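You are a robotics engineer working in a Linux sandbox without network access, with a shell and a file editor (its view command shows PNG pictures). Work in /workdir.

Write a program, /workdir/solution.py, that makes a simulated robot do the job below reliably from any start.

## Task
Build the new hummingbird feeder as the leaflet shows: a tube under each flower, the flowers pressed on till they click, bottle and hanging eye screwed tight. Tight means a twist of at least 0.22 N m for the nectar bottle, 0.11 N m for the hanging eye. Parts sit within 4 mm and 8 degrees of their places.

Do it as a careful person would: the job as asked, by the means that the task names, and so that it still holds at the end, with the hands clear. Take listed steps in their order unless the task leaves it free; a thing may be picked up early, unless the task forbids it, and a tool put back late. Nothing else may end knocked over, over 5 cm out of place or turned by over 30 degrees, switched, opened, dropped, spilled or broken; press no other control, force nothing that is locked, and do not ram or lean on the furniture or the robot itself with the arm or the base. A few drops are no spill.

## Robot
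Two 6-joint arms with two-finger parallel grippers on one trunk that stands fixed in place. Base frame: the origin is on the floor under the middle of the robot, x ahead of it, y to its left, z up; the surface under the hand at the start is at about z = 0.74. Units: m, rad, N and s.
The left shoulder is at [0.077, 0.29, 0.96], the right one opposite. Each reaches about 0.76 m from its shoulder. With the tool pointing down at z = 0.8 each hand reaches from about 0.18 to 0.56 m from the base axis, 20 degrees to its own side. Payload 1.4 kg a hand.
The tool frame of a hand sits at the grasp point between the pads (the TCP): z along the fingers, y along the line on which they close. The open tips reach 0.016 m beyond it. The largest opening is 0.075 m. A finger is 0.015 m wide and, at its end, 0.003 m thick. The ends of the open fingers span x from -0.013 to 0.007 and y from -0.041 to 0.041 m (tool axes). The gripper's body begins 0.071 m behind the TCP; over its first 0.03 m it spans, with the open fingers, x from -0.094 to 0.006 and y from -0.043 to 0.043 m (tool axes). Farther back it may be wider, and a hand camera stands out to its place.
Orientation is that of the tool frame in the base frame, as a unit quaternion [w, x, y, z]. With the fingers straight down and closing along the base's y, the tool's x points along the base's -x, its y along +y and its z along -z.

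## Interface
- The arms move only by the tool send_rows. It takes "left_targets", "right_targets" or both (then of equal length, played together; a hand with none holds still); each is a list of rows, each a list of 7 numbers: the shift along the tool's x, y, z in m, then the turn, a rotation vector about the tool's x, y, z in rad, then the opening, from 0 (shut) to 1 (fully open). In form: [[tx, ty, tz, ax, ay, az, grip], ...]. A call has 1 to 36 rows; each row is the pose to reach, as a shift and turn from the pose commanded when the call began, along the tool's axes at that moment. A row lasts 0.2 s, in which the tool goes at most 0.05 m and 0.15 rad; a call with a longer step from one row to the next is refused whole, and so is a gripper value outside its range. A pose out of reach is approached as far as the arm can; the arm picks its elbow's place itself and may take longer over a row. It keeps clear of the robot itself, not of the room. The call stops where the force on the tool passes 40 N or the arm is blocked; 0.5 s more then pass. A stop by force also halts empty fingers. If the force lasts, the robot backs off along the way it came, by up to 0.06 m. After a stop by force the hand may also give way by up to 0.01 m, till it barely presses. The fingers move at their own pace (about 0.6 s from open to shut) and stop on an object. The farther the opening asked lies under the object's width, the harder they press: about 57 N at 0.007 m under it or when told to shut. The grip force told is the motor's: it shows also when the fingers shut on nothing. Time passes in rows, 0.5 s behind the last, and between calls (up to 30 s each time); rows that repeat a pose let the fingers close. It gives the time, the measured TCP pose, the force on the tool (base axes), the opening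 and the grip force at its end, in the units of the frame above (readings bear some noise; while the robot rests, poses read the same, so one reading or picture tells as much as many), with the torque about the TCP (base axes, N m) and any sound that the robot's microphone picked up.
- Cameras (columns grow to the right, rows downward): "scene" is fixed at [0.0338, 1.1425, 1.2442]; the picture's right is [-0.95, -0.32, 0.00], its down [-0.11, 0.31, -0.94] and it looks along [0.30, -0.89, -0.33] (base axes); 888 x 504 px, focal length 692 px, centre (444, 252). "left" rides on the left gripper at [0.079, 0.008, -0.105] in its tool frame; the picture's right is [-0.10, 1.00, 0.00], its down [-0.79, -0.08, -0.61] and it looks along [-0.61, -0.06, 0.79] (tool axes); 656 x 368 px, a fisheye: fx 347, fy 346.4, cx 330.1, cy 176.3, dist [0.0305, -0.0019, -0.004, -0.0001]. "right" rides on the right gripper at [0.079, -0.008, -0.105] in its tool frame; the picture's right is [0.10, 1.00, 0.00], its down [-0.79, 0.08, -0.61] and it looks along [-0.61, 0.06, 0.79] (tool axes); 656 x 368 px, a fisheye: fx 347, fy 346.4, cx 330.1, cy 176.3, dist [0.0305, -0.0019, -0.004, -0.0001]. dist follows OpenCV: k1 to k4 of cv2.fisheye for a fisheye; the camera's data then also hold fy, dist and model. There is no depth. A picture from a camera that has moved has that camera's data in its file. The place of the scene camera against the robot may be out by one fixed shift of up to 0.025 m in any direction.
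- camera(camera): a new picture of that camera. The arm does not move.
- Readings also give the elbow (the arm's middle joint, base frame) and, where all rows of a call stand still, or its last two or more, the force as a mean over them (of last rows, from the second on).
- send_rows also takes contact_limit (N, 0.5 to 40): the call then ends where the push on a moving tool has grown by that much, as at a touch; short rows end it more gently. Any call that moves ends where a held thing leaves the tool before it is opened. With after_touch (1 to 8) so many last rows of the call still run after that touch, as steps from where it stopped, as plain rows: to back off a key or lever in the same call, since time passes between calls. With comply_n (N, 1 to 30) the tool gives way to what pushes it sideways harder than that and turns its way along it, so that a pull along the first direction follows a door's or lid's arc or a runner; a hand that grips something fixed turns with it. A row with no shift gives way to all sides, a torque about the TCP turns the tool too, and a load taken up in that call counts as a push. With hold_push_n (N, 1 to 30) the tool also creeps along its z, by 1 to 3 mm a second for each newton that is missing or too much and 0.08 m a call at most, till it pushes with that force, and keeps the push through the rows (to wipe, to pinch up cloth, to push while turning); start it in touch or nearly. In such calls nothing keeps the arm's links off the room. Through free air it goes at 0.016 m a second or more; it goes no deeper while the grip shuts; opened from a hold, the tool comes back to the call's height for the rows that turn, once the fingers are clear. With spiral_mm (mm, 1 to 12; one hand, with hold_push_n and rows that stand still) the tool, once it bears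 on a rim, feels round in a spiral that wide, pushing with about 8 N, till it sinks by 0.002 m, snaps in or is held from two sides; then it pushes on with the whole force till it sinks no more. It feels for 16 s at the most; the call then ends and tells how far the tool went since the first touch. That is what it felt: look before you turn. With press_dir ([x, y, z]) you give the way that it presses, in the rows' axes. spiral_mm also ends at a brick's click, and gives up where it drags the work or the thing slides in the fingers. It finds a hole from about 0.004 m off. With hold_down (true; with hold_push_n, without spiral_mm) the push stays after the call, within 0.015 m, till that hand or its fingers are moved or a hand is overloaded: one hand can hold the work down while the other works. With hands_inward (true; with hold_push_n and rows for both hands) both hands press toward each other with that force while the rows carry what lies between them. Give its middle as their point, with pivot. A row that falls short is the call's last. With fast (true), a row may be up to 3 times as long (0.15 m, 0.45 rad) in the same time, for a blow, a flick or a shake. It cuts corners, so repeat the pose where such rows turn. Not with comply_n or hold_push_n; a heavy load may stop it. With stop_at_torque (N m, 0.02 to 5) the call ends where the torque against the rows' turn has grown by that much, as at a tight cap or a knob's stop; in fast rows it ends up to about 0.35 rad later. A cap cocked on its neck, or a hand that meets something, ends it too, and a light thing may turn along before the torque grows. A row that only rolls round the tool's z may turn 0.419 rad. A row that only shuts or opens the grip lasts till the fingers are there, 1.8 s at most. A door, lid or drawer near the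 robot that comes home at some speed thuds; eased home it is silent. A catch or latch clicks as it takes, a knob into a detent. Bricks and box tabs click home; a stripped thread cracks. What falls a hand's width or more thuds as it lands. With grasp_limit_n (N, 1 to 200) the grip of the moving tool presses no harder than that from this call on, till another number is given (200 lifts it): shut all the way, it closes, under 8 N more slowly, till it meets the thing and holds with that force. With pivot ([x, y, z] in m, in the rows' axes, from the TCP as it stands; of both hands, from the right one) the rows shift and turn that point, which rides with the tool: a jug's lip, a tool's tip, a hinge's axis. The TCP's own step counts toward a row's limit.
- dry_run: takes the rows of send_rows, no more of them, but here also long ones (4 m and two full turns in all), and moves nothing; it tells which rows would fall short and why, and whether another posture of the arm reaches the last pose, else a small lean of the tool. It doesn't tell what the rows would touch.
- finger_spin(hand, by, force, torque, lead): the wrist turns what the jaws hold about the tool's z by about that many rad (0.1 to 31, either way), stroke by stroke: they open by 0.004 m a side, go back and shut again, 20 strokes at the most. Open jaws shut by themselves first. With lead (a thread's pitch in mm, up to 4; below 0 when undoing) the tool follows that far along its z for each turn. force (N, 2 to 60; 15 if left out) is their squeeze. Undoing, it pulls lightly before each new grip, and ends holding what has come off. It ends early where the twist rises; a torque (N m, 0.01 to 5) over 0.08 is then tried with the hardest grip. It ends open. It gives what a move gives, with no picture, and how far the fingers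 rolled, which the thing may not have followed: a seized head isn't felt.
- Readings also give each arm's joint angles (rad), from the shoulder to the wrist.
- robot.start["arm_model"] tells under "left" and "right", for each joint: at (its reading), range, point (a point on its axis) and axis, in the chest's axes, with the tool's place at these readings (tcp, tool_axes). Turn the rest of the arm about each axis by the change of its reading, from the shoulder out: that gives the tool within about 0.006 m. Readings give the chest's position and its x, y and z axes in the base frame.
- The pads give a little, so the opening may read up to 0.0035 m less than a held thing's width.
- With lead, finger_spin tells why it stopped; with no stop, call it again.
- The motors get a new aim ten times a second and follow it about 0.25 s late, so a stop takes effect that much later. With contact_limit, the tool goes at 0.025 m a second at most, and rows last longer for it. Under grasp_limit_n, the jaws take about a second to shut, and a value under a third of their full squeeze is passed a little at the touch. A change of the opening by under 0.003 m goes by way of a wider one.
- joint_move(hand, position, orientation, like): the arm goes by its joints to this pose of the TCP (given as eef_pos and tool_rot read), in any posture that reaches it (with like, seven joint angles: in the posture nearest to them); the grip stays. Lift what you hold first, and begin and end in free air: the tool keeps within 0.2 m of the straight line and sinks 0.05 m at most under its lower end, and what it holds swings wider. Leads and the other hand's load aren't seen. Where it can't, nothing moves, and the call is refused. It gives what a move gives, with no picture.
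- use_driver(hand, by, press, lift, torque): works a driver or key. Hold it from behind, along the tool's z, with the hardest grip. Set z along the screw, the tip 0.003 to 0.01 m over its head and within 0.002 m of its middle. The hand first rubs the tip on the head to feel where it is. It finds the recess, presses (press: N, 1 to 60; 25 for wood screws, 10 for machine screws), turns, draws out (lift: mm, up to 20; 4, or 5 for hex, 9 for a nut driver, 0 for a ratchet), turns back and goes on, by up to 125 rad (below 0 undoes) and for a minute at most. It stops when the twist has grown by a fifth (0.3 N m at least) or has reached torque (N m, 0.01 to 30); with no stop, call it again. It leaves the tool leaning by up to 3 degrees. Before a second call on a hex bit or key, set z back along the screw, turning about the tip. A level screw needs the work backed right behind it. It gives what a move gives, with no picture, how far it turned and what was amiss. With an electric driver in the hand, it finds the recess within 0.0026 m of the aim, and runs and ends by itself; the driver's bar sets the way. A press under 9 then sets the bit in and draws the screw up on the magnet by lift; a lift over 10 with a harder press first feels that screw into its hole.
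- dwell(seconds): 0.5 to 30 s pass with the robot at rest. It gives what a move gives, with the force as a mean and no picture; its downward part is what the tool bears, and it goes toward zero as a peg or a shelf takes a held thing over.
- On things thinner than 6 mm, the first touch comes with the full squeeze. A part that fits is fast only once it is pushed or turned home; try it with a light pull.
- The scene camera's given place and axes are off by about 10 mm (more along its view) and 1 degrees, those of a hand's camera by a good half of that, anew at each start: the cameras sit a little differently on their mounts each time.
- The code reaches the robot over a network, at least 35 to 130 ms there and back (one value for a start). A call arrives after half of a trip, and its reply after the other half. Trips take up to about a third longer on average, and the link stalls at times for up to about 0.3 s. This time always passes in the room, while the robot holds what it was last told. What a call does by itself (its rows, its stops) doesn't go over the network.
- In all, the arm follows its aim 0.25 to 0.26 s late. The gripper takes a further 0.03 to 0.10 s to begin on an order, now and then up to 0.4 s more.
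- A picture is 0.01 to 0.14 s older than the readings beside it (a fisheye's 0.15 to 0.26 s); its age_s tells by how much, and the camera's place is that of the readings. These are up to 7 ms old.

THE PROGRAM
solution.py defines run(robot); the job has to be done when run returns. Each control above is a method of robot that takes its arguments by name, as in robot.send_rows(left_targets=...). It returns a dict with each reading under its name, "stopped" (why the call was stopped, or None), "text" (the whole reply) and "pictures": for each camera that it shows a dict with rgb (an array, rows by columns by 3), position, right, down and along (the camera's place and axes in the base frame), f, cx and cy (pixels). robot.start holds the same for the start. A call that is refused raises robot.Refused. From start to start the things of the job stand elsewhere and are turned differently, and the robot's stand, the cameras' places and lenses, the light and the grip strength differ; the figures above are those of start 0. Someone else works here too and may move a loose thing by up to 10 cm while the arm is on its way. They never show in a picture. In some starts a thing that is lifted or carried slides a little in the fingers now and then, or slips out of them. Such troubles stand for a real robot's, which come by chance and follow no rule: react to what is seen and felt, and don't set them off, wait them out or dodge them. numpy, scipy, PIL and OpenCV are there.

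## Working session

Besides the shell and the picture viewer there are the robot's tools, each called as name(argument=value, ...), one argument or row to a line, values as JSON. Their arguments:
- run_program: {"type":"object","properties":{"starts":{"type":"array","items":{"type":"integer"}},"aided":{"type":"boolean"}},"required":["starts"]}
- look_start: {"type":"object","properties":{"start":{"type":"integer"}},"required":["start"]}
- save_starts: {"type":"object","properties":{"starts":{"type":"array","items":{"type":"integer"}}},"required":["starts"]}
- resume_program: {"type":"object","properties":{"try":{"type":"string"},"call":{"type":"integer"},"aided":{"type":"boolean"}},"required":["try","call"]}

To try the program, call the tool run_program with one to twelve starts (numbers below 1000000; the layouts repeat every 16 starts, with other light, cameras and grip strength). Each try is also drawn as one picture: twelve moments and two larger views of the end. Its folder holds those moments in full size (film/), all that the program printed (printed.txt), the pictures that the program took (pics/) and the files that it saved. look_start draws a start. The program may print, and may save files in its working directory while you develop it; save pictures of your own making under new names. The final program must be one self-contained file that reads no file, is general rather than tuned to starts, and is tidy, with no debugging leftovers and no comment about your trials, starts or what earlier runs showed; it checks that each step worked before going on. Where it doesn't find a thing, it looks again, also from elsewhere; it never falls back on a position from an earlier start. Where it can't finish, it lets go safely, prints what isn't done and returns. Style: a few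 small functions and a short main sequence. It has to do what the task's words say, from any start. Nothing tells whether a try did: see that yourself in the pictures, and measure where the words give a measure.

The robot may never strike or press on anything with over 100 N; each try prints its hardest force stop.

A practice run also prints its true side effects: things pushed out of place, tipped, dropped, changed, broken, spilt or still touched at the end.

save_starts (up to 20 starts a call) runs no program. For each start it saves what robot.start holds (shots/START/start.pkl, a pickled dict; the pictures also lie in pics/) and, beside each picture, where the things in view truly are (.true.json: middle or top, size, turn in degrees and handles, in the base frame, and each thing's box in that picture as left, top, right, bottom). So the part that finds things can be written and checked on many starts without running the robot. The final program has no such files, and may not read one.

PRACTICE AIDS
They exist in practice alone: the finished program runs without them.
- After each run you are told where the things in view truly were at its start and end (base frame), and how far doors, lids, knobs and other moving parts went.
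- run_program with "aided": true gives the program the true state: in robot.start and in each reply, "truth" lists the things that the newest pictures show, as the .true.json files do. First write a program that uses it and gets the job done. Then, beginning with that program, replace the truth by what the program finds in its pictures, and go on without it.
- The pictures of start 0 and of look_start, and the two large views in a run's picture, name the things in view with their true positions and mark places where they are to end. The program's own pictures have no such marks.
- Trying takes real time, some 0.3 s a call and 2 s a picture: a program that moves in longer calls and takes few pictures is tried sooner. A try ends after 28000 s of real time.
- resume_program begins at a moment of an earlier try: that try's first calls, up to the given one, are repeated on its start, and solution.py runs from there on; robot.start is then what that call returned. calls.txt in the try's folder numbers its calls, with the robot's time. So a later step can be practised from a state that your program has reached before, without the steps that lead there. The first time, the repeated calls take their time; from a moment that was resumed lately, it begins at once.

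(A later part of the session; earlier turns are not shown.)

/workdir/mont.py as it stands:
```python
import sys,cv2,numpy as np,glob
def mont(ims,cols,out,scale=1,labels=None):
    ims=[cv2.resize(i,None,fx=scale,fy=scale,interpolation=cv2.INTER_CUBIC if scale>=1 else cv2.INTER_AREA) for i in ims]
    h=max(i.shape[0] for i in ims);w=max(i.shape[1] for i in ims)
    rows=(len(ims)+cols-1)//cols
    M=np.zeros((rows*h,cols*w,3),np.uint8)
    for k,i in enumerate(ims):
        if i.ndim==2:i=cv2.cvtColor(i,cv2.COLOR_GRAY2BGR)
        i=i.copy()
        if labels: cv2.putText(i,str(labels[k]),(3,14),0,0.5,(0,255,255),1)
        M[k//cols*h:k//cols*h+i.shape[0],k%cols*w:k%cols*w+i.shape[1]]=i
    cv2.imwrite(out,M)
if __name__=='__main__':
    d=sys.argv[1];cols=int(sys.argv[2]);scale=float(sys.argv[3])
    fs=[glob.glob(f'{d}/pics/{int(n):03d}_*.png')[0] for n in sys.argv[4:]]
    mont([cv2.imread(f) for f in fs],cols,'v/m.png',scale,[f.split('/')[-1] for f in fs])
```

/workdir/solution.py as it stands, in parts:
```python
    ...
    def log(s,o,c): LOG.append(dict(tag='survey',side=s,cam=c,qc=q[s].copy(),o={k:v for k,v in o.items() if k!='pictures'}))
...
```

View /workdir/v/m.png

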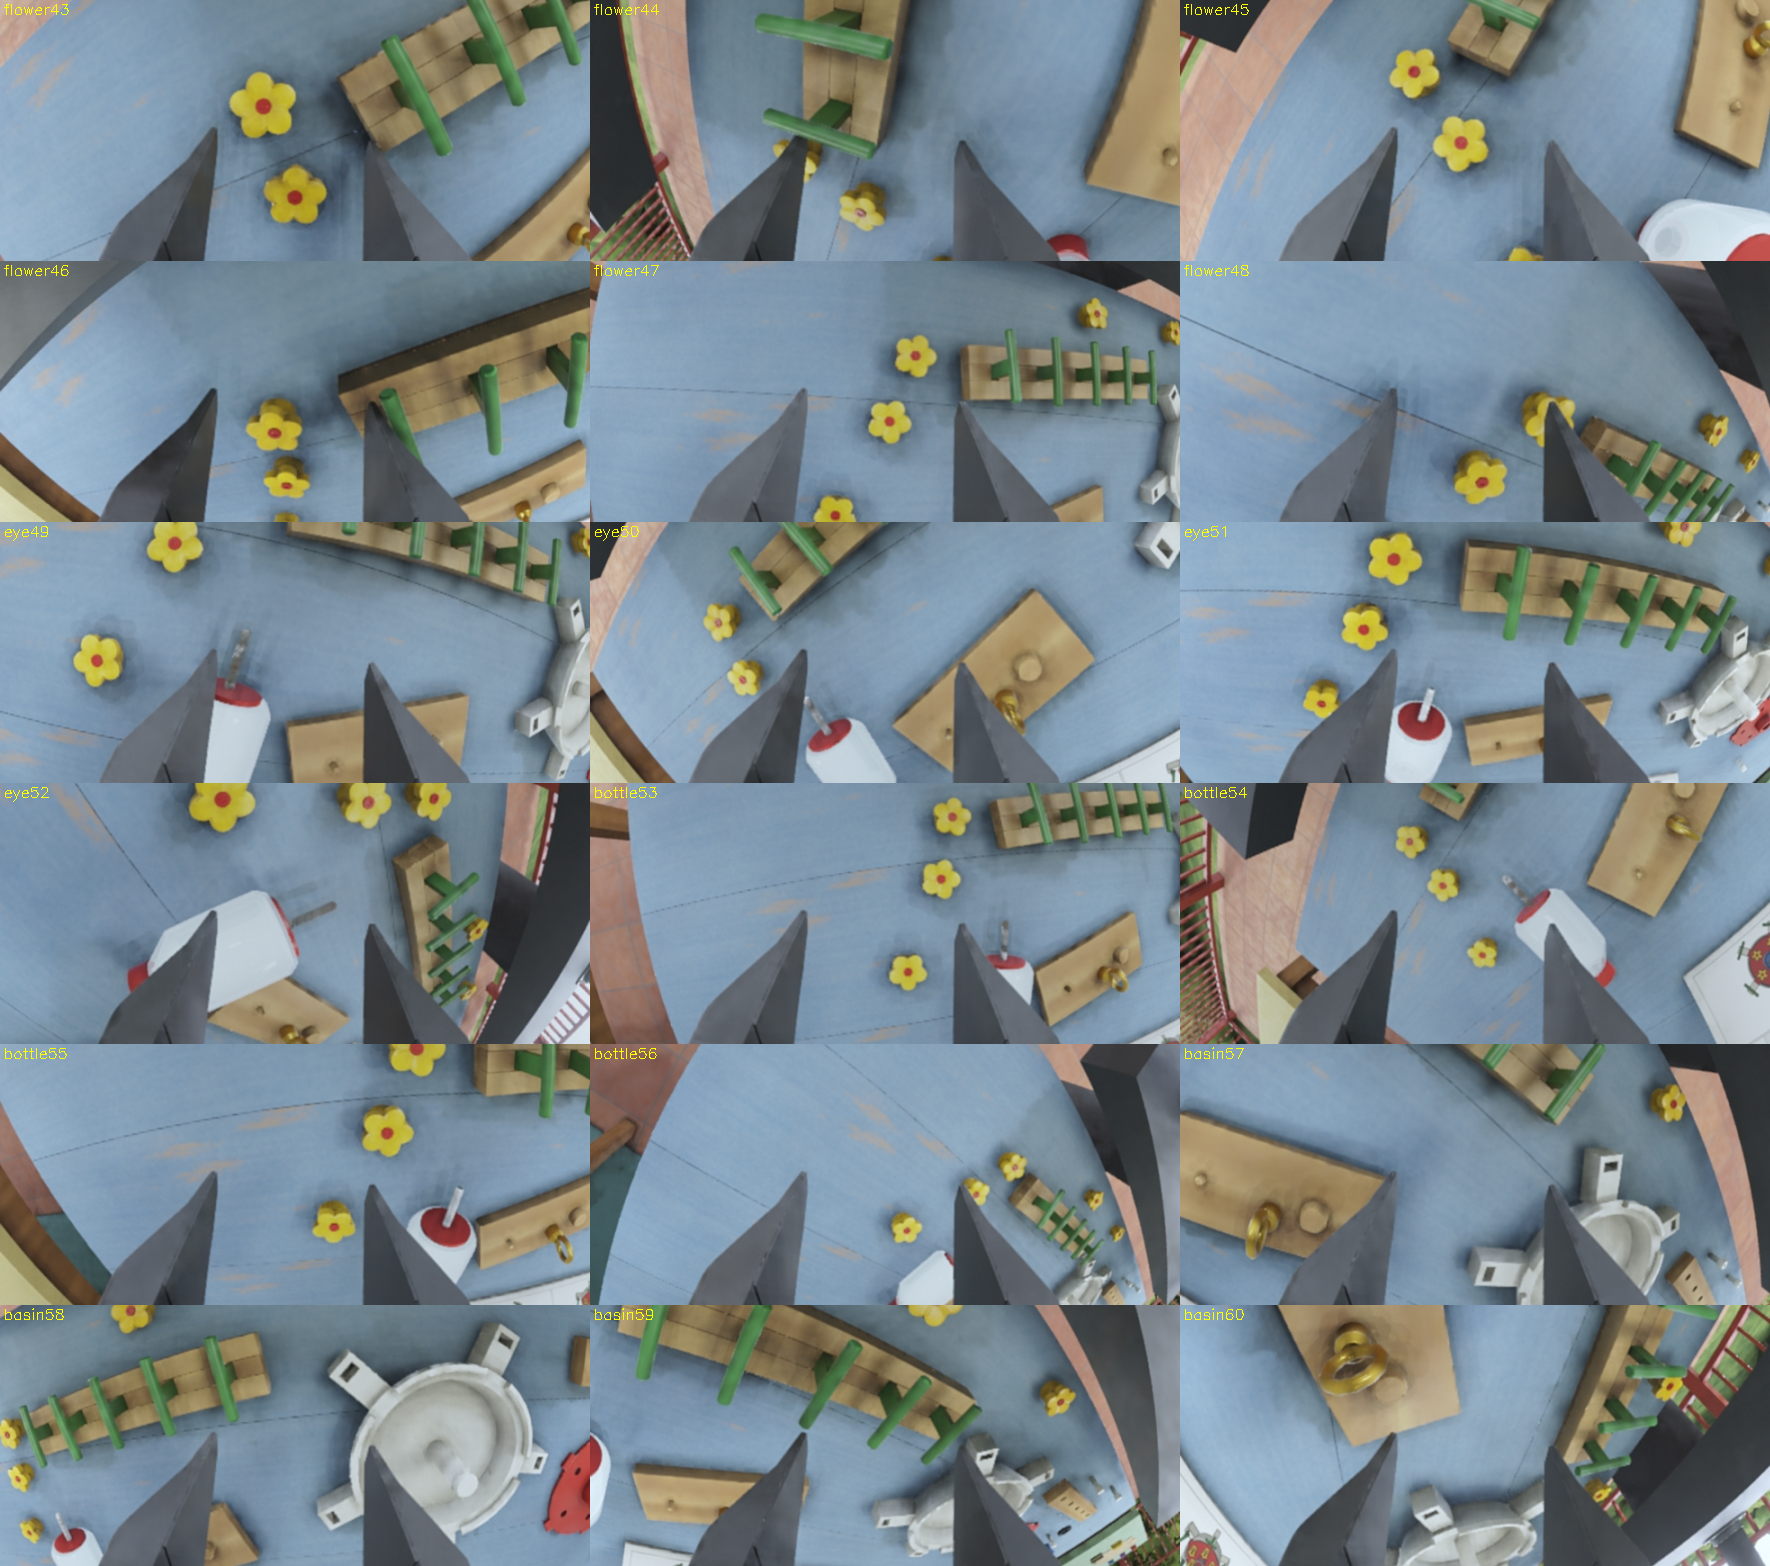

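```bash
cd /workdir; cat > c0.py <<'E'
import pickle,cv2,glob,json,numpy as np
np.set_printoptions(precision=2,suppress=True,linewidth=200)
pics=[]
for f in sorted(glob.glob('runs/007_*/log.pkl')): pics+=[(f[14:16]+l['side'][0],l['cam']['rgb']) for l in pickle.load(open(f,'rb'))]
for s in range(16):
    d=pickle.load(open(f'shots/{s}/start.pkl','rb'));pics+=[(str(s)+k[0],d['pictures'][k]['rgb']) for k in('left','right')]
T={};A=np.zeros((3,600,600,4))
for k,rgb in pics:
    f=cv2.GaussianBlur(rgb.astype('f'),(0,0),0.7);g=np.log(f+8);u=g[...,0]-g[...,1];v=g[...,2]-g[...,1]
    m=(u<-0.08)&(v>0.03)&(u>-0.45)&(f[...,1]>70);t=np.median(g[m],0);T.setdefault(k,[]).append([t[0]-t[1],t[2]-t[1],np.exp(t[1])-8,m.mean()])
    flat=cv2.morphologyEx(g,cv2.MORPH_GRADIENT,np.ones((3,3))).max(2)<0.09
    h=(g-t)[flat];c=f[flat];u=h[:,0]-h[:,1];v=h[:,2]-h[:,1];l=h.max(1)
    for a,(x,y) in enumerate((((u+.7)/2.4,(.7-v)/2.4),((u-v+1.2)/2.4,(1-l)/3),((u+.25)/.8,(.25-v)/.8))):
        i=(y*600).astype(int);j=(x*600).astype(int);ok=(i>=0)&(i<600)&(j>=0)&(j<600);np.add.at(A[a],(i[ok],j[ok]),np.c_[c[ok],np.ones(ok.sum())])
for k in list(T)[:20]: print(k,np.mean(T[k],0),np.std(T[k],0))
a=np.array([np.mean(T[k],0) for k in T]);print(a.min(0),a.max(0))
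im=A[...,:3]/np.maximum(A[...,3:],1)*np.clip(np.log(A[...,3:]+1)/3,0,1)*1.2
cv2.imwrite('v/m.png',np.hstack(im)[:,:,::-1])
S={}
for s in range(16):
    for t in json.load(open(f'shots/{s}/pics/000_scene.true.json'))['things']: S.setdefault(t['name'].split()[-1],set()).add(tuple(t['size']))
print({k:sorted(v)[::max(1,len(v)//3)] for k,v in S.items()})
for s in (20,26):
    a=pickle.load(open(f'runs/007_start{s}/log.pkl','rb'))[0]['o']['truth'];b=json.load(open(f'shots/{s-16}/pics/000_scene.true.json'))['things']
    a=a['things'] if isinstance(a,dict) else a
    print([t['centre'] for t in a[:3]],[t['centre'] for t in b[:3]])
E
python3 c0.py
```

```text
18l [ -0.14   0.1  147.76   0.42] [0.   0.   9.29 0.09]
18r [ -0.15   0.11 138.07   0.38] [0.01 0.01 4.37 0.06]
19l [ -0.12   0.13 164.25   0.37] [0.   0.   7.59 0.07]
19r [ -0.12   0.11 181.11   0.34] [ 0.    0.   11.18  0.07]
20l [ -0.15   0.12 124.13   0.38] [0.   0.   5.28 0.09]
20r [-0.11  0.12 99.14  0.27] [0.   0.   5.87 0.09]
21l [ -0.16   0.13 118.52   0.4 ] [0.   0.   3.7  0.06]
21r [ -0.17   0.11 127.75   0.35] [0.   0.   7.74 0.06]
22l [ -0.13   0.12 134.31   0.41] [0.   0.   9.92 0.07]
22r [ -0.14   0.09 150.84   0.41] [0.   0.   7.41 0.08]
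25l [ -0.14   0.13 153.45   0.5 ] [0.   0.01 6.73 0.09]
25r [ -0.13   0.12 164.68   0.44] [ 0.01  0.01 11.65  0.09]
26l [ -0.11   0.1  141.61   0.42] [0.   0.   7.82 0.08]
26r [ -0.09   0.12 136.42   0.11] [0.   0.01 7.5  0.05]
27l [ -0.12   0.11 139.11   0.4 ] [0.   0.   5.55 0.06]
27r [ -0.21   0.15 122.23   0.49] [0.02 0.02 5.31 0.06]
29l [ -0.13   0.09 115.56   0.41] [0.   0.   5.35 0.08]
29r [ -0.09   0.06 136.97   0.19] [0.   0.   5.77 0.05]
31l [ -0.1    0.07 154.97   0.36] [0.   0.   9.78 0.07]
31r [ -0.09   0.07 134.21   0.01] [0.   0.01 8.53 0.01]
[-0.22  0.04 88.72  0.  ] [ -0.09   0.24 189.73   0.55]
{'basin': [(0.222, 0.211, 0.065)], 'cover': [(0.156, 0.15, 0.022)], 'tube': [(0.014, 0.014, 0.032)], 'perch': [(0.008, 0.056, 0.042)], 'ring': [(0.036, 0.034, 0.007)], 'moat': [(0.052, 0.052, 0.027)], 'flower': [(0.031, 0.029, 0.02)]}
[[0.493, -0.132, 0.773], [0.573, 0.111, 0.751], [0.718, 0.262, 0.756]] [[0.493, -0.132, 0.773], [0.573, 0.111, 0.751], [0.718, 0.262, 0.756]]
[[0.483, -0.15, 0.773], [0.595, 0.084, 0.751], [0.435, 0.0, 0.756]] [[0.483, -0.15, 0.773], [0.595, 0.084, 0.751], [0.435, 0.0, 0.756]][ WARN:0@12.082] global loadsave.cpp:1063 imwrite_ Unsupported depth image for selected encoder is fallbacked to CV_8U.
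```

View /workdir/v/m.png

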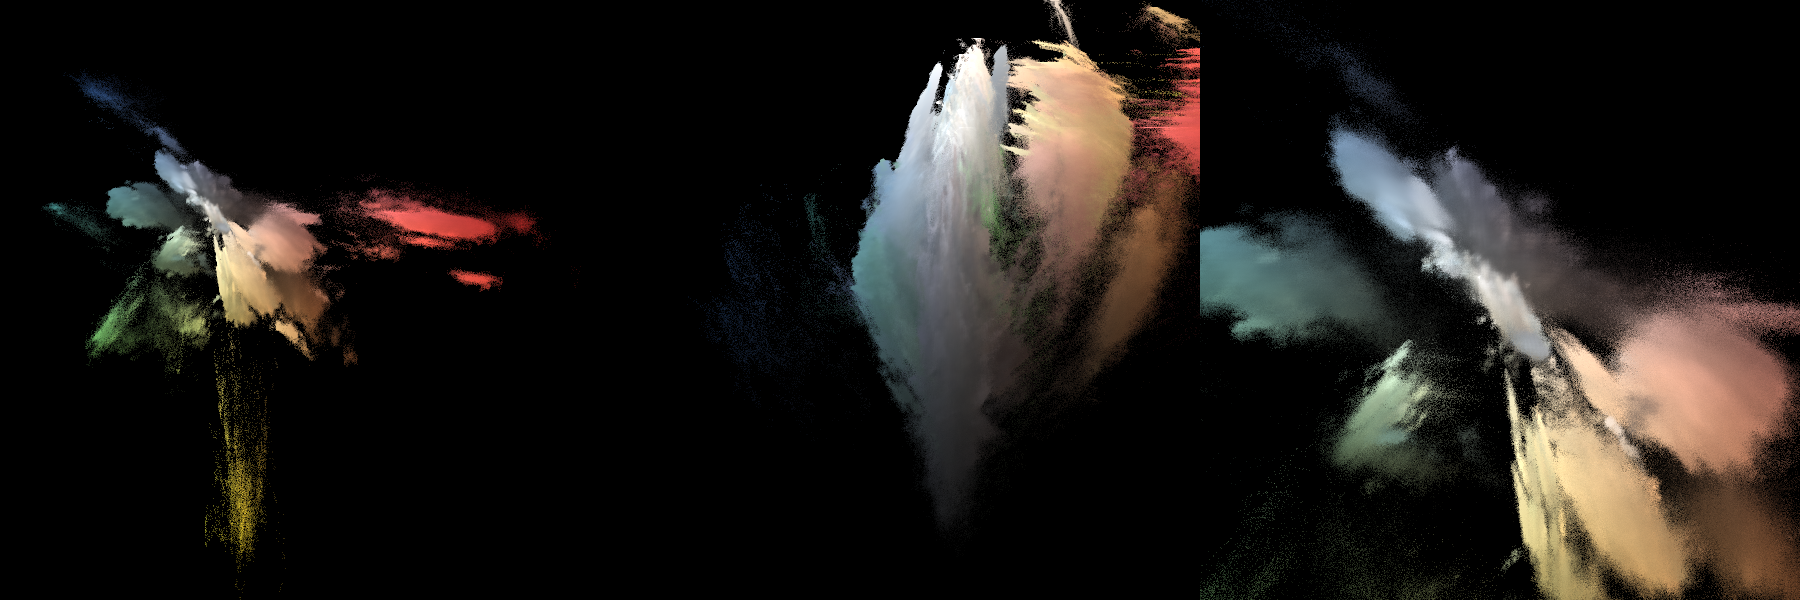

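```bash
cd /workdir; python3 -c "
import pickle,cv2
from mont import *
ims=[];lab=[]
for s,i in ((31,9),(31,11),(29,9),(26,9),(27,9),(20,9),(19,9),(20,7),(31,5)):
    L=pickle.load(open(f'runs/007_start{s}/log.pkl','rb'));ims.append(L[i]['cam']['rgb'][:,:,::-1]);lab.append(f'{s} {i}')
mont(ims,3,'v/m.png',1,lab)
"
```

```text
(no output)
```

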